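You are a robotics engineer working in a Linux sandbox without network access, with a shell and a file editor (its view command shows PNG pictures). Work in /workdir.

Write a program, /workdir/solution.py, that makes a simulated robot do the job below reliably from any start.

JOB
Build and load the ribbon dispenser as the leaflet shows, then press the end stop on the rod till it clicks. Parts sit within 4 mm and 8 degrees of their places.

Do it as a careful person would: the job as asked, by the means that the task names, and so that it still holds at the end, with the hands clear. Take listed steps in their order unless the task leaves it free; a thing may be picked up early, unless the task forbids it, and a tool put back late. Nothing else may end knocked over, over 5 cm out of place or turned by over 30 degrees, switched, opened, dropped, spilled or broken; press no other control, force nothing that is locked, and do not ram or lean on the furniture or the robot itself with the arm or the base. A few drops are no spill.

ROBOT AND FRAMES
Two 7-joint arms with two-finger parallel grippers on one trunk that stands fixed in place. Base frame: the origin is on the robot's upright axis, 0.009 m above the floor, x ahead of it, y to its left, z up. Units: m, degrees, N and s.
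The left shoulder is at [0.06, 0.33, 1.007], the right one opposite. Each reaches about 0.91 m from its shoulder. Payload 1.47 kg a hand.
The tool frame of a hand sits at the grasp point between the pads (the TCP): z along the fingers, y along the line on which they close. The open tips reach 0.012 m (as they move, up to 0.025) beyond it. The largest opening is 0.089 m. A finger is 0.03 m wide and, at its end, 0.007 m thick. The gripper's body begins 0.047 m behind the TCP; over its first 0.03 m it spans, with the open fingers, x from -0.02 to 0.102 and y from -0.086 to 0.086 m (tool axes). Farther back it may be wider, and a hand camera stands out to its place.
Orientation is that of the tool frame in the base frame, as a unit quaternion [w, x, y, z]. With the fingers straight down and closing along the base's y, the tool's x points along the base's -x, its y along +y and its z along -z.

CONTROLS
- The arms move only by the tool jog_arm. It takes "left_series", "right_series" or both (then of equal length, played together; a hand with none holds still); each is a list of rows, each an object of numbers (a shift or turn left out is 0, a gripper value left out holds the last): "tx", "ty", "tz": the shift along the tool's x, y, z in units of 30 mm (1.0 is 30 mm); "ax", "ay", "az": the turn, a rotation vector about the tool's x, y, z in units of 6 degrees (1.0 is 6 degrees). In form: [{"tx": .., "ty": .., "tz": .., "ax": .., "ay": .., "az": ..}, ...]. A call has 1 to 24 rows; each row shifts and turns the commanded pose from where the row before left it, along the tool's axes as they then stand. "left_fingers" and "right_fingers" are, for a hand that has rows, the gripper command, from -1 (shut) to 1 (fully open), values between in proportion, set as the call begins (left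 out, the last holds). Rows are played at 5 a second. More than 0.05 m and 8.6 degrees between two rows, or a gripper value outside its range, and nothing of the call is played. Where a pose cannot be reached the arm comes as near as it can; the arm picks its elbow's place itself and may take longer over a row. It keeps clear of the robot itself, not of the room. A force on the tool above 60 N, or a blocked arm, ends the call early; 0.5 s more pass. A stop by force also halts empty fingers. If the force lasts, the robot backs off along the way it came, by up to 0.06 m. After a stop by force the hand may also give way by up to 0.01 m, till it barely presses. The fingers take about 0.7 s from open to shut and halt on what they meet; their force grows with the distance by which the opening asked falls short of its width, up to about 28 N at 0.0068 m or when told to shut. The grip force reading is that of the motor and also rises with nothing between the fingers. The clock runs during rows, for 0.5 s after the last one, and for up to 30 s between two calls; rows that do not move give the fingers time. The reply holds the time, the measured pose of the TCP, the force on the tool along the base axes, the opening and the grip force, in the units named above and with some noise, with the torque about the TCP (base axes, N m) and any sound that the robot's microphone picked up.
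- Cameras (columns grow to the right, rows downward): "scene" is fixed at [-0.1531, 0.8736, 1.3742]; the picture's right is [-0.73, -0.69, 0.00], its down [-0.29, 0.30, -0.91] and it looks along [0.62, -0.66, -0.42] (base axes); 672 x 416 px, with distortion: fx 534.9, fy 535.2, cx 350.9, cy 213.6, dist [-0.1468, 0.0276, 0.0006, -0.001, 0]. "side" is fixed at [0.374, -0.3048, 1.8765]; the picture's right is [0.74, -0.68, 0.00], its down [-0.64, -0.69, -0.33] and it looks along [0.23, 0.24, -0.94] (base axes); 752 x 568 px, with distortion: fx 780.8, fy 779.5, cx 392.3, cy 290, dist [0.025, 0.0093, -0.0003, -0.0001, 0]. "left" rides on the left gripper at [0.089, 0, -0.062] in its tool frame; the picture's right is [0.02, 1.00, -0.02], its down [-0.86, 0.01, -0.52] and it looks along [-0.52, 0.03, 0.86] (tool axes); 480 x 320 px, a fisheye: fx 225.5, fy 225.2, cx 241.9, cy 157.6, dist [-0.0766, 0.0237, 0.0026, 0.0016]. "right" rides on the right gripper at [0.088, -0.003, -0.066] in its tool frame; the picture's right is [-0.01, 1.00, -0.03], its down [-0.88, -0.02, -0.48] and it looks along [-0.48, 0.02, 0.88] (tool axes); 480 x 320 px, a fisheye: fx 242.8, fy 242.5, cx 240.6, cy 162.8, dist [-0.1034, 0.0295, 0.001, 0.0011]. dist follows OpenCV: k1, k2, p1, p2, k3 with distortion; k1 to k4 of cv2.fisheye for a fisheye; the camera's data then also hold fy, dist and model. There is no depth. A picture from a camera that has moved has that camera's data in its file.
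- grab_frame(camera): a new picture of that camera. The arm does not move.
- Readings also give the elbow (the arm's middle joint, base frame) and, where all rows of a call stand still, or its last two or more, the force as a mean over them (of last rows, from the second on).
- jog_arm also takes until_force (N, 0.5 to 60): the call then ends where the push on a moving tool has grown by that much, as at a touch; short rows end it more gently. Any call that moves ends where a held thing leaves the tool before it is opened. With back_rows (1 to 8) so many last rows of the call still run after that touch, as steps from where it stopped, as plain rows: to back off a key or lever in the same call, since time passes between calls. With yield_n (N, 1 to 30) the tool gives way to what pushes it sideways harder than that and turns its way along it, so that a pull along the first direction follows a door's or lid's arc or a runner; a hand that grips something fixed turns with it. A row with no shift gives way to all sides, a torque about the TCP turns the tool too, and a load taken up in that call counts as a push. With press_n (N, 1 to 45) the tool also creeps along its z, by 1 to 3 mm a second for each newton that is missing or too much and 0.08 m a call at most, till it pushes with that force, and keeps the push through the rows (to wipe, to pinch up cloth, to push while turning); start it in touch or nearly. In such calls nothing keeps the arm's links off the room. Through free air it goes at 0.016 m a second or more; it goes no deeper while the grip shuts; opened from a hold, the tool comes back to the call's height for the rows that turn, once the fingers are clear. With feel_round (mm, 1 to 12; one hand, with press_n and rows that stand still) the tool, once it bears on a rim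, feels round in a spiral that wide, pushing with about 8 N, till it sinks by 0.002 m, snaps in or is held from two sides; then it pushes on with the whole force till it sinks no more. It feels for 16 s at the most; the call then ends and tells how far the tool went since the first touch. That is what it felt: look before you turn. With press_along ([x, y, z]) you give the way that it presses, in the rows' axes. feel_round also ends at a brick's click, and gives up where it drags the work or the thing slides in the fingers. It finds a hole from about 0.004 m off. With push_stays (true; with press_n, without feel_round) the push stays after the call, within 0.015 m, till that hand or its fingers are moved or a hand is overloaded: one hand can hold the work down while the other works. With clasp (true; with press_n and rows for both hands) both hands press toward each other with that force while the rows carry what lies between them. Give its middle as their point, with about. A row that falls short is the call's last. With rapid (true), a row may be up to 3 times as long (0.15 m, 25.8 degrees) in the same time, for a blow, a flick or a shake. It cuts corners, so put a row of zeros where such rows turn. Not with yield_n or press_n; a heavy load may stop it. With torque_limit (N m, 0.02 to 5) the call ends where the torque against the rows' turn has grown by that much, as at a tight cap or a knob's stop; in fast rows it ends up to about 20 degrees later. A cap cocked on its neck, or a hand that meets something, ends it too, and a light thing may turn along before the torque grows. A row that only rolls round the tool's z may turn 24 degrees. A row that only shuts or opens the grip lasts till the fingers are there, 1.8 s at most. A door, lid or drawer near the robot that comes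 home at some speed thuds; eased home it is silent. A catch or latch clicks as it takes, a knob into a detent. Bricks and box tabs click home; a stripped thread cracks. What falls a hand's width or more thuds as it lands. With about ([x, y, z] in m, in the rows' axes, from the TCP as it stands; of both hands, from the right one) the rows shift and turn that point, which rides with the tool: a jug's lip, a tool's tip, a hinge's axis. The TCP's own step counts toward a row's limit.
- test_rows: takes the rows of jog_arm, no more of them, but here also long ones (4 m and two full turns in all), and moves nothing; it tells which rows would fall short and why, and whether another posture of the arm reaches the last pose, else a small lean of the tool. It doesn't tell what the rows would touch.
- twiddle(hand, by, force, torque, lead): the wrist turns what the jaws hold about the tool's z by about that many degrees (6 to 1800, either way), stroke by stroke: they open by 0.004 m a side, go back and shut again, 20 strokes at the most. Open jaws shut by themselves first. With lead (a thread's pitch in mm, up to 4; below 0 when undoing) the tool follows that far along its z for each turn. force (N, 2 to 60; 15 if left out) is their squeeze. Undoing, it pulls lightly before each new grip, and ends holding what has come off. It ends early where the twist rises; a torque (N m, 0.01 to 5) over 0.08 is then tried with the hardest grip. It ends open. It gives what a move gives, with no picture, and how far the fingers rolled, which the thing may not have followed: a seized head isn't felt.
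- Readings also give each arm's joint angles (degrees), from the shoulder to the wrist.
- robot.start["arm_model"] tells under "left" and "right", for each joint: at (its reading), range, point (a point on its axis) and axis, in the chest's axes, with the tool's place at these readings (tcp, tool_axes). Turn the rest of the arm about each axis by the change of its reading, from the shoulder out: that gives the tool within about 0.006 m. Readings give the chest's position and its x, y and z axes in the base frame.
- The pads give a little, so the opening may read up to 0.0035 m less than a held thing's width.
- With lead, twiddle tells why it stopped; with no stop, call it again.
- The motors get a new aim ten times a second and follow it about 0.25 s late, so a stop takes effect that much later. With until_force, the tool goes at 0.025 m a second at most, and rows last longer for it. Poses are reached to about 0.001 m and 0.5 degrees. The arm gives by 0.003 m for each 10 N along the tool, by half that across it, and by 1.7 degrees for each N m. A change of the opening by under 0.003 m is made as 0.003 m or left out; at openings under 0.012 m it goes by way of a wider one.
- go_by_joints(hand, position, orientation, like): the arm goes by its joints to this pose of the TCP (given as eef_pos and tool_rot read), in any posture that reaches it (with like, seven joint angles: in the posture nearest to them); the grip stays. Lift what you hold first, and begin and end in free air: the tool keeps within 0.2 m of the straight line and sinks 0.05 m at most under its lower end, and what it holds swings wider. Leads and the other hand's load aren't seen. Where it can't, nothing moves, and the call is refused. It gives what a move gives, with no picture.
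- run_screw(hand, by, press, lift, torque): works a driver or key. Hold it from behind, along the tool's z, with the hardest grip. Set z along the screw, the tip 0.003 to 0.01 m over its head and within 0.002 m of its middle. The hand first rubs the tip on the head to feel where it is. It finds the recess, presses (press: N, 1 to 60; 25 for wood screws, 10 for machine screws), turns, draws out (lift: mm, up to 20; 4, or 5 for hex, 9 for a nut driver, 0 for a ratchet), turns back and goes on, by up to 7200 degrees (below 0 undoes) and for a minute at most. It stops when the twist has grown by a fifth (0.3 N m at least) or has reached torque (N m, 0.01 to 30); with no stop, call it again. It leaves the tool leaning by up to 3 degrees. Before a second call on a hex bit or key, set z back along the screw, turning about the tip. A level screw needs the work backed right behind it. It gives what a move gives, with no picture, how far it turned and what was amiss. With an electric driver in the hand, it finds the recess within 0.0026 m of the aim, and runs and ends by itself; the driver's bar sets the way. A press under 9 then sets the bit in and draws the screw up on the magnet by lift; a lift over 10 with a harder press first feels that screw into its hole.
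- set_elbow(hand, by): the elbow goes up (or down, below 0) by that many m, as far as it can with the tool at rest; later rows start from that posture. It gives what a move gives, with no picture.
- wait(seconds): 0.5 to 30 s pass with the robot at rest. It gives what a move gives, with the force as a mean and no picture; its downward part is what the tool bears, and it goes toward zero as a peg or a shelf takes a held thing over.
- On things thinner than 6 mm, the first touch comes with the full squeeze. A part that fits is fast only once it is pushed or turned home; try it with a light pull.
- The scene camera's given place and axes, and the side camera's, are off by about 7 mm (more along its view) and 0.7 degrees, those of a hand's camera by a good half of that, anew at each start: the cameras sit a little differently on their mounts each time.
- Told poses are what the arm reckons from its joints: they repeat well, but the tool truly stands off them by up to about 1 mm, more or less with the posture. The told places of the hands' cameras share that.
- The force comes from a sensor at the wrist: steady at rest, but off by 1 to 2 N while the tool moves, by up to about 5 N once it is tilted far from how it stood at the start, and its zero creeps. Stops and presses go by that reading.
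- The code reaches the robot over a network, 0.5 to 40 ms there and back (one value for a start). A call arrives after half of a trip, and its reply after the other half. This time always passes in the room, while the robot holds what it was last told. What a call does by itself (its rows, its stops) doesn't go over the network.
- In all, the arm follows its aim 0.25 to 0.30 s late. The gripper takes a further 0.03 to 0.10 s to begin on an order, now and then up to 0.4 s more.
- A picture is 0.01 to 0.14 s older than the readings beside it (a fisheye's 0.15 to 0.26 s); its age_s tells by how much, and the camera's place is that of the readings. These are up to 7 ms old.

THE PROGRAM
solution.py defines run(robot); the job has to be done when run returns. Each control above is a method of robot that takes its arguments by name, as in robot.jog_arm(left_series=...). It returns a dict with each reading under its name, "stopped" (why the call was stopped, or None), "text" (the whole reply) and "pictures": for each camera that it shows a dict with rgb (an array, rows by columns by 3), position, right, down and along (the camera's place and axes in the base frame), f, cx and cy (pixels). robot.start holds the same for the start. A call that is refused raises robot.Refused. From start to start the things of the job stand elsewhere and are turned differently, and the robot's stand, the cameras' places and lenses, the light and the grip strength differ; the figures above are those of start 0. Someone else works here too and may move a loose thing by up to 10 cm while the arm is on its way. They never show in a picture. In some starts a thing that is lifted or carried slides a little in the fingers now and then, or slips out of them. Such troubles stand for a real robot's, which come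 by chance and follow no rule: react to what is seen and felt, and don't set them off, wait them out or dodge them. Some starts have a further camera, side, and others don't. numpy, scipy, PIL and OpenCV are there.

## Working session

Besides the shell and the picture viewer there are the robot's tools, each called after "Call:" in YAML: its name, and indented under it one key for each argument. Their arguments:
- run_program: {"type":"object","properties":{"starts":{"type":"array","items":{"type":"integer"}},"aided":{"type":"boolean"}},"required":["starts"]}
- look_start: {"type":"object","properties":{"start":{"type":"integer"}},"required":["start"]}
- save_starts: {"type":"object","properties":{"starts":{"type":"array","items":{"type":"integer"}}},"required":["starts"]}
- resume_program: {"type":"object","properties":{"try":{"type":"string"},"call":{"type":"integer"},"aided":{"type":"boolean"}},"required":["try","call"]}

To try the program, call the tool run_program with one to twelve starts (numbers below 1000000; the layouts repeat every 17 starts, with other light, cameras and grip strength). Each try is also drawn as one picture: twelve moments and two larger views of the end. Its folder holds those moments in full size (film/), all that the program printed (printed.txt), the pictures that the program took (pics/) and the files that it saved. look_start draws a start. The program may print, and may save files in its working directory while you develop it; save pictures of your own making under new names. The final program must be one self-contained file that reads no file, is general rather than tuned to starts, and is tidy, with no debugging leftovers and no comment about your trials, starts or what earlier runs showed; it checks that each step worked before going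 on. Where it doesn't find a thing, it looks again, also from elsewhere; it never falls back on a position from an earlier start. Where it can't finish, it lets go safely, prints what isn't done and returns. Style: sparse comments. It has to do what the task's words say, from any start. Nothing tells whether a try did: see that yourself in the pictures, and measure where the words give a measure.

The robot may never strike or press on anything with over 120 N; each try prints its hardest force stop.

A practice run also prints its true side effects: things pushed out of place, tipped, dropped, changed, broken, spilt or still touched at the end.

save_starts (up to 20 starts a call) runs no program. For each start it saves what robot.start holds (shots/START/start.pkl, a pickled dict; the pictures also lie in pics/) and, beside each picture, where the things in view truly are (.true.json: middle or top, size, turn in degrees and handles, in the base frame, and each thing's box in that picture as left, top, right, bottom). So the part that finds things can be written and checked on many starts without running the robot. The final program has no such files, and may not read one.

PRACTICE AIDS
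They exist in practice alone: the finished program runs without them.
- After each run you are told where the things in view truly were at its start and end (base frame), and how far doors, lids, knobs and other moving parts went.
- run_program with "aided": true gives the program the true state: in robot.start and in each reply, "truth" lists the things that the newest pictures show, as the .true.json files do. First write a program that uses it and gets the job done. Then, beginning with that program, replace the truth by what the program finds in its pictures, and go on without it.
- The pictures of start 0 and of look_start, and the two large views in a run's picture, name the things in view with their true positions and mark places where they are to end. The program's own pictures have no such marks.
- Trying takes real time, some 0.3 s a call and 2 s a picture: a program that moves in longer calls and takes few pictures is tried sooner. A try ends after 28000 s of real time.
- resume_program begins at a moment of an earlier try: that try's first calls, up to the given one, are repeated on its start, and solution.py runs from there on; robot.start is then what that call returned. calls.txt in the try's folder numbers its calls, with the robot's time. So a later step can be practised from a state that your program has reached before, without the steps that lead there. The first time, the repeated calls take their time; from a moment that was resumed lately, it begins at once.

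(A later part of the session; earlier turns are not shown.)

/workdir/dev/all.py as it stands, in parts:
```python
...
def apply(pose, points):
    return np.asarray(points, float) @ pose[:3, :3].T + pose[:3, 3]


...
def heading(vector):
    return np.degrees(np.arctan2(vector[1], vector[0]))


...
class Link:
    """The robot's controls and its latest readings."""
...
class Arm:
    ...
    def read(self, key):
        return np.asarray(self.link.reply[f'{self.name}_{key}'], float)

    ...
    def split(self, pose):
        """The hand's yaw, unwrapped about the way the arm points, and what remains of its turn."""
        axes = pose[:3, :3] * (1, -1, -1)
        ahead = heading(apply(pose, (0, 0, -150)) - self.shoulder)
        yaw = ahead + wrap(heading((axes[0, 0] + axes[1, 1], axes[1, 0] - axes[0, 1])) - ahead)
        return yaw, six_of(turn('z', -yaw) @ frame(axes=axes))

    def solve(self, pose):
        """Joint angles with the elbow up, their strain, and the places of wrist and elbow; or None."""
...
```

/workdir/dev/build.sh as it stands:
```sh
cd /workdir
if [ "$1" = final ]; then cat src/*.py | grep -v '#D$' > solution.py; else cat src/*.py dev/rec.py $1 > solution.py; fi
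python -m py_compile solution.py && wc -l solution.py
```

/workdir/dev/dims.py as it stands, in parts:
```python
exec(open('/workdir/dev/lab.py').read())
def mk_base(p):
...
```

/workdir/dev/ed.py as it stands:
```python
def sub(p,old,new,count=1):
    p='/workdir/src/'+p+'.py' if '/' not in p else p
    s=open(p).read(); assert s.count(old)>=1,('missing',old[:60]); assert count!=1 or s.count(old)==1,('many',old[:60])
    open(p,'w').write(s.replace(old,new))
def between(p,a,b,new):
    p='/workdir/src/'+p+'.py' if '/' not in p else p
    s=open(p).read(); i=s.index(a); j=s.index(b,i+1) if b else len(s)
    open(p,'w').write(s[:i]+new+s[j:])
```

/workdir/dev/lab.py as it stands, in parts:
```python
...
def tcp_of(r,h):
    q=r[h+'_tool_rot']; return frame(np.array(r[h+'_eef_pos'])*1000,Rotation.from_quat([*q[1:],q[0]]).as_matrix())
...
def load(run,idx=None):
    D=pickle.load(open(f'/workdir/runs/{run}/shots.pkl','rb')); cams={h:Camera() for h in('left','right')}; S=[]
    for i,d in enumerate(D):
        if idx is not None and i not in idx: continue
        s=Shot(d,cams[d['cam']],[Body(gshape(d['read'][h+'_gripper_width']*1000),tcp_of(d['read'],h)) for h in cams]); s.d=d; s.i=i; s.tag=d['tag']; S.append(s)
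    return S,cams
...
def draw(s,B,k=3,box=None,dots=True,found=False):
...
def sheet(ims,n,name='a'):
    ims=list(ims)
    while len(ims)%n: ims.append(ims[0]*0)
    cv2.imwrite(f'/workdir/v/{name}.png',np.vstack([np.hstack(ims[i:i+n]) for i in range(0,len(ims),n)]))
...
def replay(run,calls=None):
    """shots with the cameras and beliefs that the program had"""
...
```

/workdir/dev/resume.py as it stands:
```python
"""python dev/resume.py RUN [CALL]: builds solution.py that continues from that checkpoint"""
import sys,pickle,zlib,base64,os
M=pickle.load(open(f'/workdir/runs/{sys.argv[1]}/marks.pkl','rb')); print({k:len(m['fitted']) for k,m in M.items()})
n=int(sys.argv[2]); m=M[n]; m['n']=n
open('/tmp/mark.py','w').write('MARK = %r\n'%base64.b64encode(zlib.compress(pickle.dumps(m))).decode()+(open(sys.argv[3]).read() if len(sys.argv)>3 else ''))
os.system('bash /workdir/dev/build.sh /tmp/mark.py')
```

```bash
cd /workdir; grep -v "track base\|seated" runs/016_start13/log.txt | sed -n '/threading/,$p' | cut -c1-230 | head -90
```

```text
553 == threading the rod
553  take rod right 0.0 yaw, lean -101 [0.  0.4]
558   track rod 0.75 [ 0.4  0.2 -0.2] true err [-0.6  0.1  0.4]
561   down [-0.7 -0.1  0.1 -0.2  0.  -0.2] False
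562   gripped 21.1 21.0
577   watch 0.75 in hand [ 0.3  0.1  0.4 -0.  -0.4 -0.3] base [ 0.6 -0.5  2.6] part [0.2 0.  1.4]
585   pushed [-1.2 -1.1 -1.5] [ 0.7 -2.4 -0.9] [-0.6  1.1  0.4]
593   track rod 0.42 [ 1.  -1.5 -0.3] true err [ 0.6 -1.   1.8]
608   find again rod [(0.45, array([722.8,  67.4, 729.3]), False), (0.25, array([ 640.5, -227.8,  730.3]), False), (0.17, array([ 480. , -187.1,  741.2]), False), (0.14, array([514.6,  63.7, 737.6]), False)]
636   find again rod [(0.33, array([723.5,  66.8, 729.4]), False), (0.25, array([ 654.2, -237.5,  731.7]), False), (0.16, array([ 482.5, -142.6,  738.7]), False), (0.13, array([600.8,  86.5, 735.1]), False)]
647 swing refused left [463.7 230.  940.8]
664 swing refused right [ 463.7 -230.   940.8]
674   find again rod [(0.26, array([ 716.4, -403.7,  727.7]), False), (0.26, array([ 514.6, -363.1,  731.4]), False), (0.21, array([570.3, 421.2, 735.7]), False), (0.2, array([550.7, 429.8, 733.1]), False)]
674 TROUBLE the rod was not found
674 == threading the rod
674 == putting on the end stop
678   track stop 0.68 [-0.3 -0.3  0. ] true err [-0.6 -2.  -0.5]
678   hole -1 right 0.9516527652740479
678  take stop left 1.91 yaw, lean -103 [ 10.2 -18.7]
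684   track stop 0.57 [ 0.   0.1 -0.1] true err [-0.1  0.5 -0.5]
687   down [-0.   0.2 -0.1  0.2  0.1 -0.1] False
688   gripped 20.9 21.0
697   watch 0.55 in hand [ 1.3 -1.2  2.9 -0.  -0.8 -0. ] base [-0.3  0.9  2. ] part [-0.2  0.6  1. ]
705   slid 3.9 [-0.2  1.4 -1.1] [ 0.  -1.3 -1.1] [-0.2  1.8  0.1]
712   track stop 0.55 [ 0.9  1.3 -0.3] true err [-0.3  2.2  0.8]
712 == pressing the end stop home
720   off goal right [-0.   4.   0.7 -0.1 -0.2  0.3] None
724   press 3 297.5 [-0.4  0.4 -0.6] [ 0.3 -0.  -0.5  0.2 -0.1 -0.2] [ 0.   0.1 -0.5] [ 0.7  0.3 -0.4 -0.1 -0.2 -0.1]
725   press 6 290.1 [-0.3  0.5 -0.4] [ 0.1  0.7 -0.3  0.2 -0.1 -0.2] [ 0.2 -0.4 -0.4] [ 0.6 -0.4 -0.3 -0.  -0.2 -0.2]
726   press 9 284.8 [-0.6  0.5 -0.3] [-0.   0.4 -0.2  0.2 -0.1 -0.2] [-0.3  0.  -0.3] [ 0.7  0.1 -0.3 -0.  -0.2 -0.2]
727   press 12 280.0 [-0.3  0.7 -0.1] [ 0.3 -0.2 -0.4  0.2 -0.1 -0.2] [-0.1 -0.4  0. ] [ 0.5  0.6 -0.5 -0.1 -0.2 -0.1]
728   press 15 274.5 [-0.5  1.1 -0.3] [ 0.5 -0.2 -0.6  0.2 -0.1 -0.2] [-0.2 -2.5 -0.7] [ 1.1  1.2 -0.3 -0.1 -0.2 -0.1]
729   press 18 274.3 [-0.2  4.5  0.2] [ 0.8 -3.1 -0.6  0.4 -0.1 -0.3] [-1.8 -5.8  0.5] [ 1.   4.  -0.3 -0.2 -0.4  0.1]
730   press 21 274.4 [-0.6  8.   1.4] [ 1.2 -6.3 -0.3  0.6 -0.3 -0.5] [-1.2 -8.6  0.4] [ 1.   7.  -0.3 -0.3 -0.2  0.2]
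731   press 24 274.1 [-1.  11.1  1.8] [ 2.1 -9.1 -0.1  0.4 -0.  -0.5] [ -2.7 -11.9   1.3] [ 1.1  9.9 -0.2 -0.4 -0.2  0.4]
732   press 27 274.1 [-2.4 14.8  3.5] [  2.2 -12.1  -0.1   0.6  -0.1  -0.6] [ -1.9 -14.7   1.1] [ 1.1 12.9 -0.2 -0.6 -0.2  0.5]
733   press 30 273.9 [-3.  17.3  4.2] [  2.3 -15.   -0.1   0.6  -0.1  -0.8] [ -3.9 -17.9   2.3] [ 1.4 15.7 -0.3 -0.7 -0.2  0.6]
734   press 33 273.6 [-3.3 20.7  5.2] [  2.7 -17.8  -0.2   0.7  -0.1  -0.9] [ -2.9 -20.5   2.2] [ 1.9 18.6  0.1 -0.8 -0.2  0.8]
735   ! jog_arm ['snap']
735   press 36 272.9 [-3.9 23.4  6.7] [  3.9 -20.3  -0.4   1.   -0.1  -0.8] [ -4.6 -24.    3.3] [ 2.2 21.4  0.1 -1.1 -0.2  1.1]
736   press 39 273.0 [-4.8 27.1  7.5] [  4.6 -23.5  -0.1   1.2  -0.1  -0.9] [ -3.8 -26.7   2.9] [ 2.5 24.4  0.  -1.2 -0.2  1.2]
737   press 42 273.0 [-4.5 29.9  7.9] [  5.4 -26.5   0.2   1.4  -0.2  -1. ] [ -4.3 -30.8   3.7] [ 2.6 27.3  0.  -1.4 -0.2  1.4]
738   press 45 273.0 [-4.3 32.9  8.5] [  6.5 -29.6   0.1   1.6  -0.2  -1.1] [ -5.4 -33.    4.3] [ 2.7 30.2  0.  -1.4 -0.3  1.4]
739   press 48 272.8 [-4.4 35.5  8.9] [  6.7 -32.5   0.    1.8  -0.2  -1.2] [ -6.2 -36.4   5.1] [ 3.2 33.1 -0.1 -1.7 -0.3  1.6]
740   press 51 272.9 [-5.2 39.5 10. ] [  8.2 -35.7   0.5   1.9  -0.2  -1.4] [ -6.  -39.    5.2] [ 3.3 36.  -0.1 -1.8 -0.3  1.8]
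741   press 54 272.8 [-5.7 43.  10.7] [  8.5 -38.7   0.5   2.   -0.2  -1.5] [ -6.5 -42.7   6.1] [ 3.4 38.9 -0.  -2.  -0.4  2. ]
742   ! jog_arm ['stopped in row 2 (left hand): the arm was blocked (hand on something outside); the commanded pose is now the measured one']
742   press 57 273.3 [-0.9  2.1  1. ] [-0.  0.  0. -0. -0. -0.] [-0.1 -1.7 -0.9] [0. 0. 0. 0. 0. 0.]
743   press 60 273.4 [-2.3  5.9  1.9] [ 0.3 -3.   0.9  0.2 -0.1 -0.2] [-1.8 -4.7  0.3] [ 0.4  3.1  0.6 -0.1  0.   0.2]
744   press 63 273.5 [-2.4  9.2  2.7] [ 0.9 -6.   1.   0.4 -0.1 -0.3] [-2.5 -8.2  1. ] [ 0.5  6.1  0.7 -0.4 -0.1  0.4]
745   press 66 273.2 [-2.9 12.8  3.9] [ 1.6 -8.7  1.3  0.6 -0.1 -0.4] [ -2.4 -10.8   0.8] [ 1.   9.   0.9 -0.4 -0.1  0.5]
746   press 69 272.9 [-2.1 15.7  3.5] [  2.7 -11.6   1.4   0.7  -0.1  -0.4] [ -3.5 -14.6   2.4] [ 1.6 11.8  0.6 -0.6 -0.1  0.8]
747   press 72 272.7 [-2.8 17.9  4.3] [  3.1 -14.5   1.6   1.   -0.1  -0.5] [ -2.9 -17.3   1.9] [ 1.7 14.7  0.7 -0.8  0.   1. ]
748   press 75 273.1 [-2.3 21.   4.5] [  4.1 -17.8   1.8   1.1  -0.1  -0.7] [ -4.5 -20.7   3.2] [ 2.1 17.7  0.9 -0.8 -0.1  1.1]
749   press 78 272.9 [-2.7 24.3  5.3] [  4.9 -20.7   1.9   1.2  -0.1  -0.7] [ -4.  -23.4   3.3] [ 2.3 20.6  1.  -1.  -0.1  1.3]
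750   press 81 273.2 [-1.4 29.1  5.2] [  6.8 -24.1   3.6   1.6  -0.1  -0.9] [ -2.9 -26.9   4.3] [ 2.8 23.2  1.7 -1.2 -0.1  1.4]
751   press 84 272.9 [-0.1 30.3  2.5] [  7.1 -27.3   4.4   1.8  -0.1  -1.1] [ -2.2 -28.    1. ] [ 2.7 25.6  2.7 -1.3 -0.1  1.5]
752   press 87 272.9 [-0.3 33.6  2.9] [  7.8 -30.2   5.3   2.1  -0.1  -1.2] [ -2.3 -31.9   1.2] [ 2.7 28.6  3.7 -1.4 -0.2  1.8]
753   press 90 273.0 [-1.3 36.9  4.2] [  8.2 -33.3   5.8   2.2  -0.3  -1.3] [ -3.1 -35.1   1.1] [ 2.5 31.5  3.9 -1.6 -0.3  1.9]
754   ! jog_arm ['stopped in row 2 (left hand): the arm was blocked (hand on something outside); the commanded pose is now the measured one']
754   press 93 273.5 [-0.9  2.3  0.4] [ 0.  0.  0.  0. -0. -0.] [-0.5 -2.1  0.4] [ 0.  0.  0. -0.  0. -0.]
755   press 96 273.6 [-0.4  4.3 -0.2] [ 0.9 -3.1  0.7  0.1 -0.  -0.1] [-0.4 -4.5  0.1] [ 0.4  2.9  0.  -0.1 -0.   0.2]
756   press 99 273.5 [-0.5  7.9  0.2] [ 2.  -6.2  1.1  0.4 -0.  -0.2] [-0.9 -6.7  0.4] [ 0.8  5.5  0.4 -0.3  0.   0.3]
757   press 102 273.2 [-0.2 13.2  0.9] [ 2.9 -8.9  1.2  0.5  0.1 -0.4] [ -1.6 -11.8   0.8] [ 1.4  8.5  0.9 -0.4 -0.1  0.5]
765   track stop 0.22 [ 8.6 -2.5 -0.9] true err [-14.6  -3.3  -0.1]
778   find again stop [(0.43, array([462.7, -21.5, 742. ]), True), (0.4, array([451.3,  -7.6, 737.3]), False), (0.33, array([456.9, -47. , 737.3]), True), (0.26, array([472.7,  69.5, 735.4]), True), (0.2, array([681.3, 212.6, 734.
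794   found 0.49 [319.  -12.5 726.8] [-347.8  -39.2  -30.1]
798   track rod 0.41 [ 3.4 -0.1  0.2] true err [-10.3  -0.1   1.8]
812   find again rod [(0.46, array([722.8,  67.2, 729.5]), False), (0.3, array([738.7,  56. , 738.5]), False), (0.18, array([ 655.6, -237.2,  730. ]), False), (0.14, array([516.8,  64.5, 740.1]), False)]
840   find again rod [(0.32, array([723. ,  66.8, 730.4]), False), (0.27, array([ 655.9, -239.2,  732.1]), False), (0.14, array([603.2,  91.5, 732.2]), False), (0.13, array([516.3,  51.7, 744.2]), False)]
851 swing refused left [463.7 230.  940.8]
868 swing refused right [ 463.7 -230.   940.8]
878   find again rod [(0.29, array([ 584.5, -493.2,  727.1]), False), (0.28, array([ 716.3, -404.2,  728. ]), False), (0.28, array([ 516. , -359.9,  731.3]), False), (0.24, array([567.1, 421. , 730.8]), False)]
878 TROUBLE the rod was not found
878 == pressing the end stop home
887   press 3 298.0 [-0.2  0.4  0.2] [ 0.4 -0.4 -0.3  0.2  0.1 -0.1] [ 0.2 -0.3 -0.9] [ 0.2  0.4 -0.  -0.1 -0.2  0.1]
888   press 6 290.3 [-0.1  0.3  0. ] [-0.   0.7 -0.1  0.2  0.1 -0.1] [-0.1  0.2 -0.9] [ 0.1 -0.2 -0.4 -0.1 -0.2  0.1]
889   press 9 285.4 [-0.1  0.4  0.1] [ 0.  -0.2 -0.   0.2  0.1 -0.1] [ 0.4 -0.1 -0.6] [ 0.4 -0.  -0.1 -0.1 -0.2  0.1]
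890   press 12 280.1 [-0.7  0.8  0. ] [ 0.  -0.3 -0.1  0.2  0.1 -0.1] [ 0.   0.  -0.9] [ 0.3  0.6  0.  -0.1 -0.2  0.1]
891   press 15 273.7 [-0.3  0.3  0. ] [-0.1 -0.2 -0.4  0.2  0.1 -0.1] [ 0.1  0.  -0.4] [-0.7  0.3 -0.1 -0.1 -0.2  0.1]
892   press 18 268.0 [-0.6  0.4  0.4] [ 0.6  0.9 -0.5  0.2  0.1 -0.1] [ 0.1 -2.3  0. ] [ 0.4  1.7 -0.4 -0.2 -0.2  0.2]
893   press 21 265.7 [-0.6  3.1  0.7] [ 0.6 -1.9 -0.3  0.3  0.1 -0.3] [-0.5 -4.5  0. ] [ 0.4  2.6 -0.5 -0.2 -0.2  0.2]
894   press 24 265.5 [-0.3  6.   1.3] [ 1.1 -4.8 -0.2  0.5  0.1 -0.6] [-0.9 -8.2  0.6] [ 0.3  5.5 -0.5 -0.3 -0.2  0.5]
895   press 27 265.3 [-0.8  8.   2. ] [ 1.2 -7.9 -0.2  0.6  0.1 -0.8] [ -1.8 -10.6   1.1] [ 0.8  8.3 -0.5 -0.5 -0.2  0.6]
896   press 30 264.4 [-2.1 11.8  3.1] [  2.2 -10.3   0.2   0.8   0.1  -1.1] [ -1.  -13.6   0.7] [ 1.1 11.  -0.3 -0.6 -0.1  0.9]
897   press 33 263.9 [-1.6 13.9  3.4] [  2.4 -13.    0.2   1.1   0.2  -1.2] [ -2.8 -16.3   2. ] [ 1.  13.8 -0.4 -0.7 -0.1  1. ]
898   press 36 250.6 [-1.3 11.3  2.3] [  2.  -10.1   0.4   0.8   0.1  -0.6] [ -0.4 -11.9   0.2] [ 1.2  9.3 -0.5 -0.6 -0.   0.8]
899   press 39 250.6 [-2.2 15.2  3.6] [  2.  -13.1   0.4   0.8  -0.   -0.6] [ -2.3 -15.1   1.4] [ 1.6 12.3 -0.5 -0.8 -0.1  1. ]
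900   press 42 250.6 [-2.9 18.6  4.5] [  3.  -16.2   0.8   0.9  -0.   -0.7] [ -2.4 -18.1   1.9] [ 1.5 15.2 -0.5 -0.8 -0.1  1.1]
901   press 45 250.5 [-3.8 22.2  5.6] [  3.  -19.1   0.8   1.2  -0.   -0.8] [ -2.5 -21.5   2. ] [ 1.7 18.2 -0.5 -1.  -0.1  1.3]
```

```bash
cd /workdir && grep -v "track base\|seated\|swing ref\|down \[\|gripped" runs/016_start13/log.txt | sed -n '1,/threading/p' | cut -c1-170 | grep -v "==" | awk 'NR>10' | head -90; echo; grep -v "swing ref" runs/016_start14/log.txt | cut -c1-200
```

```text
88   label 1 left 0.3826335072517395
88   place [(0.95, array([640. , -81.8]), -90), (0.96, array([620. , -81.8]), -90)]
88  take base right 1.02 yaw, lean 64 [ -0. -10.]
114   label -1 right 0.3907141089439392
114  take divider right 0.1 yaw, lean -20 [ -0.4 -20.2]
119   track divider 0.82 [-0.4 -0.   0.1] true err [0.1 0.6 0.5]
131   watch 0.68 in hand [-0.4 -0.5  0.2  0.2 -0.2  0.2] base [-0.3 -0.1  1.9] part [-0.  -0.1  1.3]
137   slot 15.0 -0.9 [-0.9 -0.4  2.6]
143   track divider 0.83 [-0.6  0.3  0.3] true err [-0.7  0.2  1.1]
143  take divider right 0.11 yaw, lean -30 [  0.2 -20.1]
148   track divider 0.81 [-0.2 -0.4 -0.1] true err [-0.2 -0.4  0.4]
162   watch 0.65 in hand [-0.4  0.1  0.4 -1.  -0.4  0.3] base [ 0.  -0.1  2.2] part [ 0.1 -0.2  0.5]
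168   slot 15.3 -1.2 [-1.5 -0.7  2.8]
175   track divider 0.81 [-0.6  0.2 -0.5] true err [-1.1  0.   0.2]
175  take divider right 0.09 yaw, lean -11 [  0.3 -20.1]
180   track divider 0.82 [-0.7 -0.4 -0.4] true err [-0.6 -0.3 -0.3]
194   watch 0.71 in hand [-0.4 -0.9  1.1 -0.3 -0.1  0.3] base [0.5 0.5 2.1] part [-0.5 -0.8  1.1]
200   slot 15.0 -1.3 [-0.9 -0.7  3. ]
207   track divider 0.84 [-0.9  0.1 -0.4] true err [-0.7  0.2  0.1]
207  take divider right 0.09 yaw, lean -11 [ -0.3 -19.6]
212   track divider 0.82 [-0.7 -0.3  0.2] true err [-0.4 -0.1  0.3]
225   watch 0.69 in hand [-0.2 -0.5  1.  -1.6 -0.3  0.3] base [0.3 0.1 2.1] part [0.2 0.1 0.9]
231   slot 15.7 -1.1 [-2.5 -1.4  3.9]
237   track divider 0.86 [-0.2  0.5 -0.7] true err [-0.5 -0.   0.1]
237  take divider right 0.09 yaw, lean -12 [  0.4 -19.9]
242   track divider 0.83 [-0.5 -0.5 -0.1] true err [-0.5 -0.1 -0.2]
256   watch 0.7 in hand [-0.4 -0.5  0.9 -0.9 -0.2  0.3] base [-0.5  0.5  2. ] part [-0.2 -0.8  1. ]
262   slot 15.2 -1.4 [-0.1 -1.2  3. ]
269   track divider 0.8 [-0.3  0.3  0.6] true err [-0.6  0.   1. ]
269  take green left 0.03 yaw, lean 131 [-0.2 -0.2]
276   track green 0.63 [0.7 0.3 0.3] true err [0.4 0.3 0.4]
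290   watch 0.68 in hand [ 0.2  0.   0.4  0.   0.4 -0.5] base [ 0.9 -0.1  1.8] part [0.1 0.1 1.2]
293   lowered [-0.2  0.4  5.7] [-0.2  0.5  0.2]
300   track green 0.66 [1.5 3.8 0.4] true err [2.5 3.  3.4]
300  take orange right 1.0 yaw, lean 76 [ -0.3 -50. ]
307   track orange 0.58 [-0.2 -0.2  0.1] true err [ 0.2 -0.5  0.3]
315   ! jog_arm ['right hand out of reach, approached as far as the arm can']
315   off goal right [-100.9  103.4   10.   -32.7   33.9   83.4] None
316   ! jog_arm ['right hand out of reach, approached as far as the arm can']
316   off goal right [-98.9 101.7  10.3 -32.   33.4  82.4] None
317   ! jog_arm ['right hand out of reach, approached as far as the arm can']
317 TROUBLE the right hand did not get to its pose
318   ! jog_arm ['right hand out of reach, approached as far as the arm can']
335   find again orange [(0.32, array([764.2, 223.5, 729.2]), True), (0.21, array([781.2, 120.7, 746.1]), False), (0.19, array([796.3,  94.1, 725.2]), True), (0.17, array
348   find again orange [(0.29, array([764.8, 222.2, 730.6]), True), (0.2, array([635. ,  96. , 728.5]), True), (0.2, array([796.5,  93.7, 725.2]), True), (0.13, array([7
386   find again orange [(0.78, array([ 743.1, -226.9,  746.4]), False), (0.19, array([633.8, 215.7, 746.5]), False), (0.19, array([ 652.1, -472.8,  750.6]), False)]
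399   found 0.71 [ 743.  -227.3  745.4] [ 0.  -0.3  0.4]
399  take orange right 0.17 yaw, lean 88 [  0.  -10.1]
404   track orange 0.66 [0.2 0.2 0.3] true err [ 0.2 -0.1  0.6]
417   watch 0.64 in hand [ 0.2  0.4  0.3  0.   0.6 -0. ] base [-0.2  0.8  2.1] part [ 0.1 -0.1  0.8]
420   lowered [-0.1  0.1  4.4] [-0.3 -0.3  0.2]
427   track orange 0.52 [-0.4  2.7  0.2] true err [-1.4  1.9  3.4]
427  take purple left 0.09 yaw, lean 98 [-0.3  0.2]
432   track purple 0.71 [ 1.1  5.6 -0.7] true err [ 0.7 -0.1  0.2]
432  take purple left 0.09 yaw, lean -82 [-0.2 -0.2]
437   track purple 0.66 [-0.6  1.6  0.1] true err [0.1 1.4 0.3]
451   watch 0.68 in hand [-0.9 -0.6  0.6  0.   0.2  0.9] base [ 0.8 -0.1  1.7] part [ 0.8 -0.2  1.1]
456   lowered [0.8 0.3 3.8] [-0.4  0.4  0. ]
463   track purple 0.52 [ 1.2 -2.9  0.8] true err [ 1.4 -2.5  2.7]
463  take yellow left 0.29 yaw, lean 109 [ 0.  19.9]
468   track yellow 0.57 [0.5 1.8 0.5] true err [0.8 0.5 0.7]
480   watch 0.7 in hand [ 0.9 -0.7  0.3  0.  -0.2  0.9] base [ 0.4 -0.5  2.1] part [ 0.  -1.3  1.2]
484   lowered [-0.3 -0.7  3.5] [-0.5  0.7  0.1]
491   track yellow 0.65 [1.2 2.4 0.4] true err [1.2 1.5 2.7]
491  take red left 0.23 yaw, lean -182 [-0.  -0.1]
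496   track red 0.7 [1.6 1.6 0.2] true err [ 0.8  0.4 -0.7]
509   watch 0.69 in hand [ 0.3  0.8  0.8 -0.   0.9  0.6] base [ 1.1 -0.1  1.8] part [ 0.2 -0.3  0.5]
513   lowered [ 0.5 -0.   4.7] [-0.2  0.6  0.3]
520   track red 0.56 [ 0.4 -0.   0.6] true err [1.3 0.5 2.6]
520  take blue left 0.4 yaw, lean -180 [ 0. 10.]
525   track blue 0.7 [1.1 2.4 0.4] true err [0.9 1.1 0.2]
533   ! jog_arm ['left hand out of reach, approached as far as the arm can']
534   off goal left [ -21.1 -254.8    6.9  -22.7    0.2   77.7] None
542   watch 0.65 in hand [ 0.3  0.1  1.6 -0.   1.1  0.5] base [ 1.2 -0.3  2. ] part [0.  0.2 0.9]
546   lowered [0.3 0.2 7.6] [-0.4  0.6 -0.2]
553   track blue 0.67 [0.5 3.6 0.8] true err [1.8 4.  3. ]

0 == finding the parts and reading the leaflet
83 order ['blue', 'orange', 'yellow', 'purple', 'red', 'green'] True table 722.7 scale 0.998 [0.5 0.6 0.5]
83   red [(0.76, array([-0.2,  1.1,  0.2]))]
83   orange []
83 TROUBLE a part was not found: orange
83 == finding the parts and reading the leaflet
169 order ['blue', 'orange', 'yellow', 'purple', 'red', 'green'] True table 722.8 scale 0.998 [0.7 0.2 0.7]
169   red [(0.73, array([-0.2,  0.4,  0.8]))]
169   orange []
169 TROUBLE a part was not found: orange
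169 == finding the parts and reading the leaflet
255 order ['blue', 'orange', 'yellow', 'purple', 'red', 'green'] True table 722.7 scale 0.999 [0.5 0.4 0.6]
255   red [(0.77, array([-0.3,  0.8,  0.8]))]
255   orange []
255 TROUBLE a part was not found: orange
255 == finding the parts and reading the leaflet
341 order ['blue', 'red', 'yellow', 'purple', 'orange', 'green'] False table 722.6 scale 0.998 [0.5 0.5 0.4]
341 TROUBLE the leaflet could not be read
341 END real 358 cpu 92
```

```bash
cd /workdir && grep -v "track base\|seated\|swing ref" runs/016_start0/log.txt | tail -24 | cut -c1-220; grep slot runs/016_start0/log.txt; echo; grep -v "track base\|seated\|swing ref\|down \[\|gripped" runs/016_start8/log.txt | awk 'NR>11' | cut -c1-190 | grep -v "=="
```

```text
259   down [-0.7  0.2 -0.1 -0.1 -0.2  0.2] False
260   gripped 56.8 56.5
265   set down [ 0.1 -0.8  2.7]
272   track divider 0.71 [-1.   0.1 -0. ] true err [-0.9  1.1 -1.3]
272  take divider left 0.09 yaw, lean 136 [ -0.4 -19.7]
278   track divider 0.74 [0.6 0.3 0. ] true err [-0.3  1.3 -1.3]
283   down [-0.3 -0.1  0.7  0.1  0.   0.2] False
284   gripped 5.5 5.8
292   watch 0.6 in hand [ 0.3 -0.7  0.2  0.6  0.2  0. ] base [-0.4  0.4 -0.7] part [-1.1  1.  -0.4]
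298   slot 14.6 -1.0 [-0.3  0.1  4.3]
305   track divider 0.81 [-0.5 -0.5 -0.2] true err [-0.7  0.1 -1.2]
305 == fitting the dividers
305  take divider right 0.1 yaw, lean -11 [  0.5 -20.2]
310   track divider 0.16 [ 3.2 -1.3 -0.6] true err [-9.3  0.3  5.4]
324   find again divider [(0.76, array([ 747. , -347.3,  728.2]), True), (0.29, array([ 763.8, -344.3,  734.4]), False), (0.24, array([ 675.2, -272.2,  735.4]), False)]
338   found 0.74 [ 746.9 -347.3  728.5] [-0.5  1.3  0.1]
338 TROUBLE no way was found to take the divider
338 == fitting the dividers
338 TROUBLE no way was found to take the divider
338 == fitting the dividers
338 TROUBLE no way was found to take the divider
338 == fitting the dividers
338 TROUBLE no way was found to take the divider
338 END real 383 cpu 40
139   slot 15.3 -1.0 [-2.5 -1.2  4.9]
171   slot 15.2 -0.3 [-2.  -0.2  5.1]
202   slot 14.9 -0.9 [-1.3 -0.3  4.3]
298   slot 14.6 -1.0 [-0.3  0.1  4.3]

87   label 1 right 0.016181468963623047
87   place [(0.83, array([640. ,  -9.4]), -90), (0.85, array([640. , -29.4]), -90)]
87  take base right 0.89 yaw, lean 88 [-0.  0.]
113   label -1 right 0.3515955209732055
113  take divider right 0.09 yaw, lean -5 [ -1.1 -19.7]
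118   track divider 0.74 [ 2.  -0.8 -0. ] true err [ 3.5 -0.9  0.4]
132   watch 0.64 in hand [ 0.3  1.5  1.5 -0.2 -0.1  0.1] base [1.7 0.1 1.5] part [ 1.5 -0.6  1.5]
138   slot 14.7 -1.1 [-1.2 -0.7  4.5]
145   track divider 0.69 [-1.  -0.3 -0.4] true err [ 0.3 -0.9  0.6]
145  take divider right 0.1 yaw, lean -5 [  0.3 -20.9]
150   track divider 0.77 [ 0.  -0.9  0.1] true err [ 1.1 -0.7  1.2]
165   watch 0.58 in hand [-0.   0.   0.2  0.6 -0.   0.1] base [ 1.9 -0.5  1.8] part [ 1.  -0.6  1.3]
171   slot 14.4 -1.4 [-1.8 -1.5  4.8]
178   track divider 0.78 [-0.   0.3  0.2] true err [ 1.2 -0.4  1.1]
178  take divider right 0.09 yaw, lean -5 [  0.3 -20.3]
183   track divider 0.64 [-0.9 -0.5 -0.2] true err [ 1.1 -1.  -0.1]
197   watch 0.6 in hand [ 0.2 -0.  -3.1 -1.7 -0.2  0.3] base [1.8 0.1 1.8] part [ 1.6 -0.6  1.3]
203   slot 14.7 -1.1 [-2.8 -1.2  4.8]
209   track divider 0.72 [ 0.3 -0.  -0.4] true err [ 1.4 -0.1  0.9]
209  take divider right 0.1 yaw, lean -19 [ -1. -20.]
214   track divider 0.69 [ 0.5 -0.3 -0.5] true err [ 2.1 -0.9 -0.4]
228   watch 0.63 in hand [ 0.2  0.9  2.1 -1.   0.1  0.3] base [ 2.  -0.3  1.8] part [ 1.8 -0.6  1.8]
234   slot 15.1 -0.9 [-2.3 -1.2  4.3]
241   track divider 0.78 [-0.1  0.   0.6] true err [ 1.5 -0.8  2. ]
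241  take divider right 0.09 yaw, lean -5 [  1.4 -19.2]
246   track divider 0.69 [ 0.4 -0.2 -0. ] true err [ 1.8 -1.   0.3]
260   watch 0.6 in hand [ 0.2  0.9  1.3 -1.8 -0.   0.1] base [ 2.  -0.3  1.5] part [ 1.4 -0.   1.5]
266   slot 15.0 -1.0 [-1.6 -1.1  4.2]
273   track divider 0.68 [ 0.1  0.2 -0.1] true err [ 2.  -0.7  1. ]
273  take blue left 0.0 yaw, lean -3 [-0.  0.]
278   track blue 0.66 [ 1.1 -0.5  0.4] true err [ 1.9 -0.3  1.5]
293   watch 0.61 in hand [ 0.1 -0.3  0.6 -0.  -0.4  0. ] base [-1.3  0.6  1.7] part [-2.   1.2  1.5]
298   lowered [1.  0.1 5.1] [0.3 0.6 0.6]
305   track blue 0.65 [-0.9  3.5  1. ] true err [-2.2  3.3  3.4]
305  take orange left 0.02 yaw, lean 121 [-0.3 10. ]
310   track orange 0.59 [-1.  -0.1 -0.5] true err [0.4 0.3 0.2]
323   watch 0.57 in hand [-0.1 -0.6  0.4 15.   1.6 -0.5] base [2.5 0.1 2. ] part [-0.3  0.1  0.7]
326   lowered [ 0.2 -0.4  6.8] [0.1 0.2 1. ]
333   track orange 0.55 [ 1.2 -2.2 -1.1] true err [ 3.6 -0.6  2.6]
333  take green left 0.03 yaw, lean 76 [0.1 0. ]
338   track green 0.62 [-1.1 -2.6 -1.1] true err [0.  0.6 0.3]
350   watch 0.69 in hand [-0.3 -1.1  1.3 -0.  -0.3 -1.2] base [2.  0.2 1.6] part [1.  0.3 2. ]
355   lowered [0.1 0.9 4.4] [0.1 0.3 0.5]
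362   track green 0.54 [ 0.9 -1.7  0.7] true err [ 3.  -1.7  3. ]
362  take yellow left 0.05 yaw, lean 125 [-0.3 10. ]
367   track yellow 0.62 [-1.5  2.4  0.7] true err [0.1 2.4 1.2]
373   ! jog_arm ['stopped in row 6 (left hand): the held thing left the tool; the commanded pose is now the measured one']
373   LOST yellow 0.0 [726.1 156.8 821.4] stopped in row 6 (left hand): the held thing left the tool; the commanded pose is now the measured one []
373 TROUBLE the yellow is not in the fingers
388   find again yellow [(0.34, array([732.1, 164.3, 734.9]), True), (0.3, array([749.2, 144.4, 740.2]), False), (0.27, array([747.8, 165.7, 738.7]), False)]
401   find again yellow [(0.62, array([734.2, 164.2, 745.2]), False), (0.22, array([756.2, 155.8, 726.6]), True)]
452   find again yellow [(0.68, array([734.3, 164.4, 745.1]), False)]
465 Traceback (most recent call last):
  File "solution.py", line 1812, in run
    REC.job.run()
    ~~~~~~~~~~~^^
  File "solution.py", line 1755, in run
    step()
    ~~~~^^
  File "solution.py", line 1571, in load_reel
    arm, likeness = self.fetch(part, along)
                    ~~~~~~~~~~^^^^^^^^^^^^^
  File "solution.py", line 1510, in fetch
    plan = self.take(part, make_plan)
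  File "solution.py", line 1301, in take
    plan, planned = make_plan(), part.pose
                    ~~~~~~~~~^^
  File "solution.py", line 1504, in make_plan
    plan = NO_PLAN if has_fallen(part) else planner.plan(part, [(0, goal)], fitting_grips(part), arms)
                                            ~~~~~~~~~~~~^^^^^^^^^^^^^^^^^^^^^^^^^^^^^^^^^^^^^^^^^^^^^^
  File "solution.py", line 1135, in plan
    more, pick = self.best_pick(arm, part, grip)
                 ~~~~~~~~~~~~~~^^^^^^^^^^^^^^^^^
  File "solution.py", line 1118, in best_pick
    return cheapest(options, lambda pose: self.pick_price(arm, pose, part, grip.opening))
  File "solution.py", line 1089, in cheapest
    cost += price(item)
            ~~~~~^^^^^^
  File "solution.py", line 1118, in <lambda>
    return cheapest(options, lambda pose: self.pick_price(arm, pose, part, grip.opening))
                                          ~~~~~~~~~~~~~~~^^^^^^^^^^^^^^^^^^^^^^^^^^^^^^^
  File "solution.py", line 1105, in pick_price
    gap = self.scene.clearance(np.vstack([points + UP * rise for rise in (0, 15, 30)]), part)
  File "solution.py", line 651, in clearance
    if body is not without and norm(points - body.centre, axis=1).min() < body.shape.reach + 60]
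                               ~~~~~~~~~~~~~~~~~~~~~~~~~~~~~~~~~~~~~~^^
    return umr_minimum(a, axis, None, out, keepdims, initial, where)
ValueError: zero-size array to reduction operation minimum which has no identity

465 END real 564 cpu 38
```

```bash
cd /workdir
grep -v "track base\|seated\|swing ref" runs/016_start0/log.txt | awk '$1>=171 && $1<=260' | cut -c1-220
```

```text
171   slot 15.2 -0.3 [-2.  -0.2  5.1]
178   track divider 0.8 [-0.6 -0.2 -0.6] true err [-1.4  0.4 -1.3]
178 == fitting the dividers
178  take divider right 0.64 yaw, lean 4 [ 0.2 -9.8]
183   track divider 0.76 [-0.8 -0.6 -0.1] true err [-1.9  0.7 -0.8]
187   down [ 0.   0.2 -0.4  0.1 -0.1 -0.1] False
188   gripped 5.5 5.8
196   watch 0.7 in hand [ 0.  -0.6  0.3 -0.3 -0.3  1. ] base [-1.1  0.  -0.6] part [-0.2 -0.2 -0.7]
202   slot 14.9 -0.9 [-1.3 -0.3  4.3]
208   track divider 0.81 [-0.6  0.3 -0.3] true err [-1.2  0.7 -1.2]
208 == fitting the dividers
208  take divider right 0.09 yaw, lean -10 [  0.9 -19.4]
213   track divider 0.82 [-0.2 -0.3 -0.5] true err [-0.6  1.  -1.4]
216   down [-0.3 -0.5  0.1 -0.1  0.1 -0.2] False
217   gripped 5.5 5.8
221   ! jog_arm ['stopped in row 6 (right hand): the held thing left the tool; the commanded pose is now the measured one']
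221   LOST divider 0.0 [ 728.4 -230.3  803.8] stopped in row 6 (right hand): the held thing left the tool; the commanded pose is now the measured one []
221 TROUBLE the divider is not in the fingers
237   find again divider [(0.81, array([ 697.7, -306.8,  717.1]), True), (0.18, array([ 605.1, -205.6,  742.3]), False)]
251   found 0.79 [ 697.6 -306.8  717.2] [-0.6  0.9 -0.7]
251 == fitting the dividers
251  take divider right 2.34 yaw, lean 158 [-0.7 21.6]
256   track divider 0.79 [ 1.9 -1.6  0.4] true err [ 1.3 -0.7 -0.3]
259   down [-0.7  0.2 -0.1 -0.1 -0.2  0.2] False
260   gripped 56.8 56.5
```

```bash
cd /workdir && cat > dev/show.py <<'E'
"""python dev/show.py RUN scale ncols a-b c ...  (pictures by call number, beliefs drawn with d)"""
exec(open('/workdir/dev/lab.py').read())
dots='d' in sys.argv; A=[a for a in sys.argv[4:] if a!='d']
S=replay(sys.argv[1],[tuple(map(int,a.split('-'))) if '-' in a else int(a) for a in A])
sheet([draw(s,s.B if dots else [],float(sys.argv[2])) for s in S],int(sys.argv[3])); print([s.i for s in S])
E
python dev/show.py 016_start0 1 3 176-258
```

```text
[178, 183, 194, 196, 208, 213, 228, 233, 237, 242, 246, 251, 256]
```

View /workdir/v/a.png

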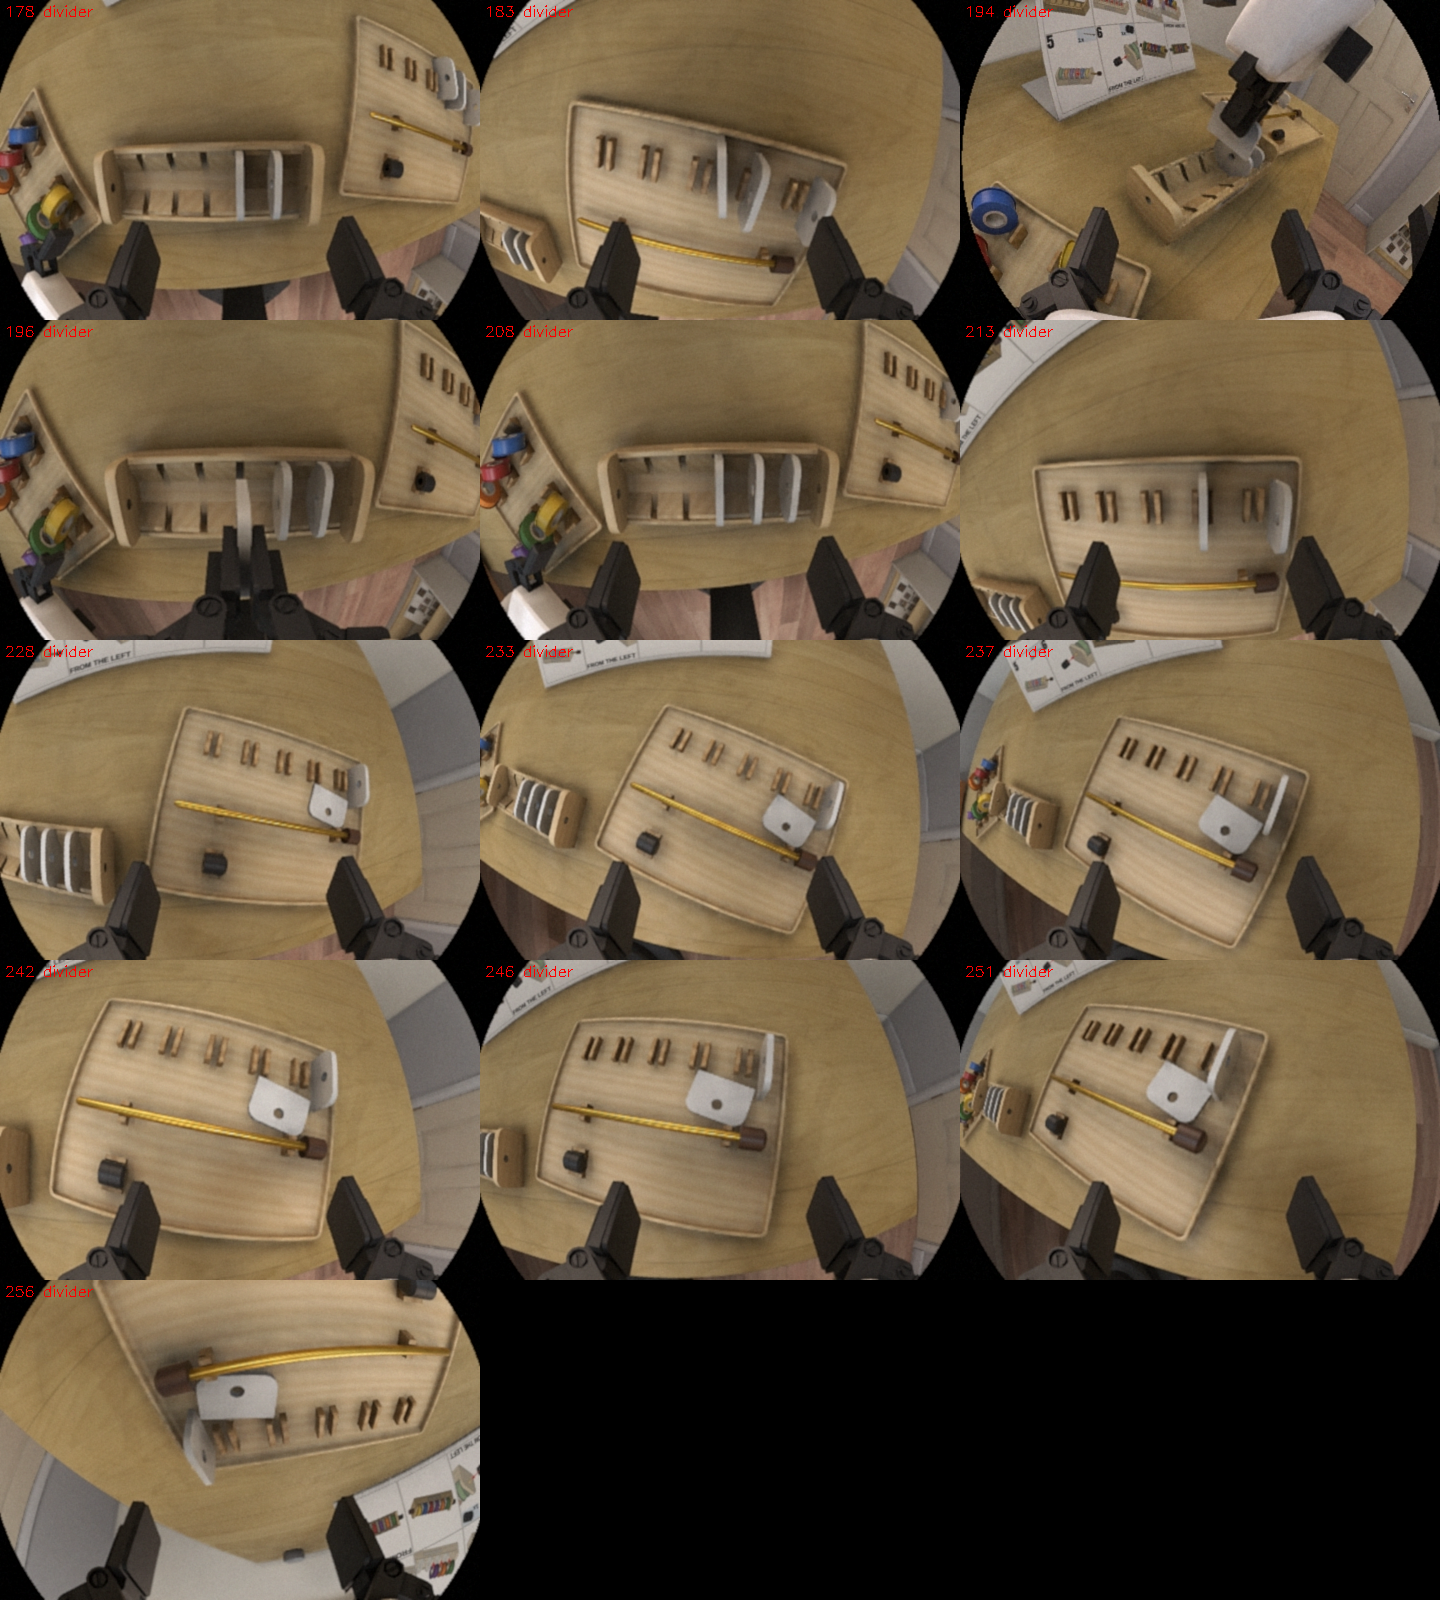

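```bash
cd /workdir
cat > /tmp/a.py <<'E'
exec(open('/workdir/dev/lab.py').read())
class R: pass
D=pickle.load(open('/workdir/runs/016_start13/shots.pkl','rb'))
r=R(); r.start=D[0]['read']; L=Link(r)
for d in D:
    if not 270<d['call']<560: continue
    a=getattr(L,d['cam']); p=tcp_of(d['read'],a.name); s=a.solve(p); y,l=a.split(p)
    if a.name=='left' or d['call']<330:
        print(d['call'],a.name[0],p[:3,3].round(),round(y-heading(apply(p,(0,0,-150))-a.shoulder)),l[3:5].round(),np.round(d['read'][a.name+'_joint angles']),s and s[0].round(),s and round(s[1],2))
E
python /tmp/a.py | sed 's/\. / /g;s/\.\]/]/g'; sed -n '312,318p;530,535p' runs/016_start13/calls.txt | cut -c1-200
```

```text
276 l [657 111 836] 151 [-0 -0] [ 24  40  -5  82   4  58 149] [ 22  40  -2  82   2  58 150] 0.0
288 r [ 570 -137  828] 21 [ 21 -78] [ 20  57 -19 126 -39 -91  27] [  7  54  -6 127 -44 -85  18] 0.19
290 l [641 -12 853] 30 [ -0 -10] [ 18  42  19  80 -22  52  43] [33 40 -2 81 -4 50 33] 0.0
300 l [642 -12 861] 31 [ -0 -10] [ 19  41  18  80 -21  53  42] [34 40 -3 81 -4 51 33] 0.0
307 r [760  78 836] 52 [ -0 -50] [ 13  67  22  53  36  38 -84] [ 13  66  21  54  37  38 -84] 0.58
324 l [693 191 869] -18 [-16 -39] [-33  36  47 113  23  10 -45] [-33  36  47 114  22   9 -45] 0.23
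329 l [652 110 887] 6 [ -0 -40] [ 34  22 -14 124  -1  -4   9] [ 34  21 -14 124  -1  -4   9] 0.01
335 l [636  26 868] 13 [ 16 -39] [ 77  38 -50 116  -2   4  24] [ 74  37 -48 116 -13   4  33] 0.21
340 l [692 224 930] -21 [-16 -39] [-39  27  49 112  27  20 -47] [-38  27  48 113  28  20 -48] 0.18
344 l [635 116 954] 6 [  0 -40] [ 43  11 -23 126  -4   5  10] [ 46  11 -25 126  -2   5   9] 0.01
348 l [613   3 931] 16 [ 16 -39] [ 78  26 -49 114 -26  15  42] [ 80  27 -51 115 -23  15  39] 0.17
355 l [574 126 947] -29 [  0 -50] [-67  28  85 142  -7  -7 -32] [-68  28  87 142   1  -7 -39] 0.22
358 l [564 136 962] -10 [ 16 -29] [-49  -8  71 134  -7  17  -4] [-47  -8  69 135  -8  17  -3] 0.02
362 l [464 230 941] 20 [  0 -60] [-11 -11  47 171  39 -42  -4] [-26 -18  59 173  30 -38   6] 0.15
365 l [569 382 962] -7 [-16 -30] [ 50 -13 -58 137  19  23 -22] [ 51 -13 -60 137  17  22 -21] 0.07
368 l [567 408 953] 26 [  0 -40] [-72 -17  65 144 -14   7  40] [-72 -17  65 144 -13   7  39] 0.09
415 l [587  98 824] -47 [ -0 -80] [  8  58  -8 112 -57 -80  12] [ 13  59 -14 111 -55 -84  15] 0.32
432 l [661 218 836] 108 [-0  0] [ 11  35  -0  91   0  54 108] [ 11  35  -1  91   1  54 108] 0.0
437 l [663 214 836] -72 [-0  0] [ 11  36   0  89  -0  55 -72] [ 11  35  -1  89   0  55 -72] 0.0
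451 l [639 -73 864] 34 [  0 -10] [ 43  48 -11  67   3  58  33] [40 47 -5 67 -2 58 36] 0.08
463 l [640 -73 861] 34 [  0 -10] [ 44  48 -12  67   4  58  32] [38 48 -2 67 -4 57 36] 0.08
468 l [760 233 836] 113 [ 0 20] [ -1  51   7  67  16  56 103] [ -4  51  11  68  13  55 105] 0.1
480 l [ 638 -104  866] 38 [  0 -20] [ 33  46  11  72 -26  49  53] [ 44  45  -7  74 -10  46  45] 0.02
491 l [ 638 -104  861] 37 [ -0 -20] [ 33  46  10  74 -26  47  52] [ 43  45  -5  75 -12  45  45] 0.02
496 l [651 160 836] -166 [ 0 -0] [  13   36    4   89   -3   56 -164] [  14   36    2   89   -1   55 -165] 0.0
509 l [ 637 -136  865] 40 [ -0 -20] [ 61  55 -32  64  16  51  34] [ 48  51 -10  65  -7  50  45] 0.13
520 l [ 637 -134  861] 39 [ -1 -20] [ 61  54 -32  66  17  49  33] [47 50 -9 67 -8 48 45] 0.09
525 l [746 159 836] -166 [ 0 10] [  14   48    0   71   -3   51 -164] [  16   48   -2   71   -1   51 -165] 0.02
542 l [ 634 -166  865] 43 [ -0 -30] [ 70  58 -41  68  17  41  39] [ 53  51 -12  69 -18  41  57] 0.11
553 l [ 635 -166  861] 43 [ -1 -30] [ 70  58 -41  70  19  39  38] [ 52  50 -11  70 -18  39  57] 0.09
312 428.5 s jog_arm
313 430.8 s jog_arm
314 431.5 s jog_arm
315 432.3 s jog_arm
316 435.8 s jog_arm
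317 437.2 s jog_arm
318 438.6 s jog_arm
530 720.5 s jog_arm
531 723.6 s jog_arm
532 724.6 s jog_arm
533 728.1 s go_by_joints
534 729.0 s jog_arm
535 730.1 s wait
```

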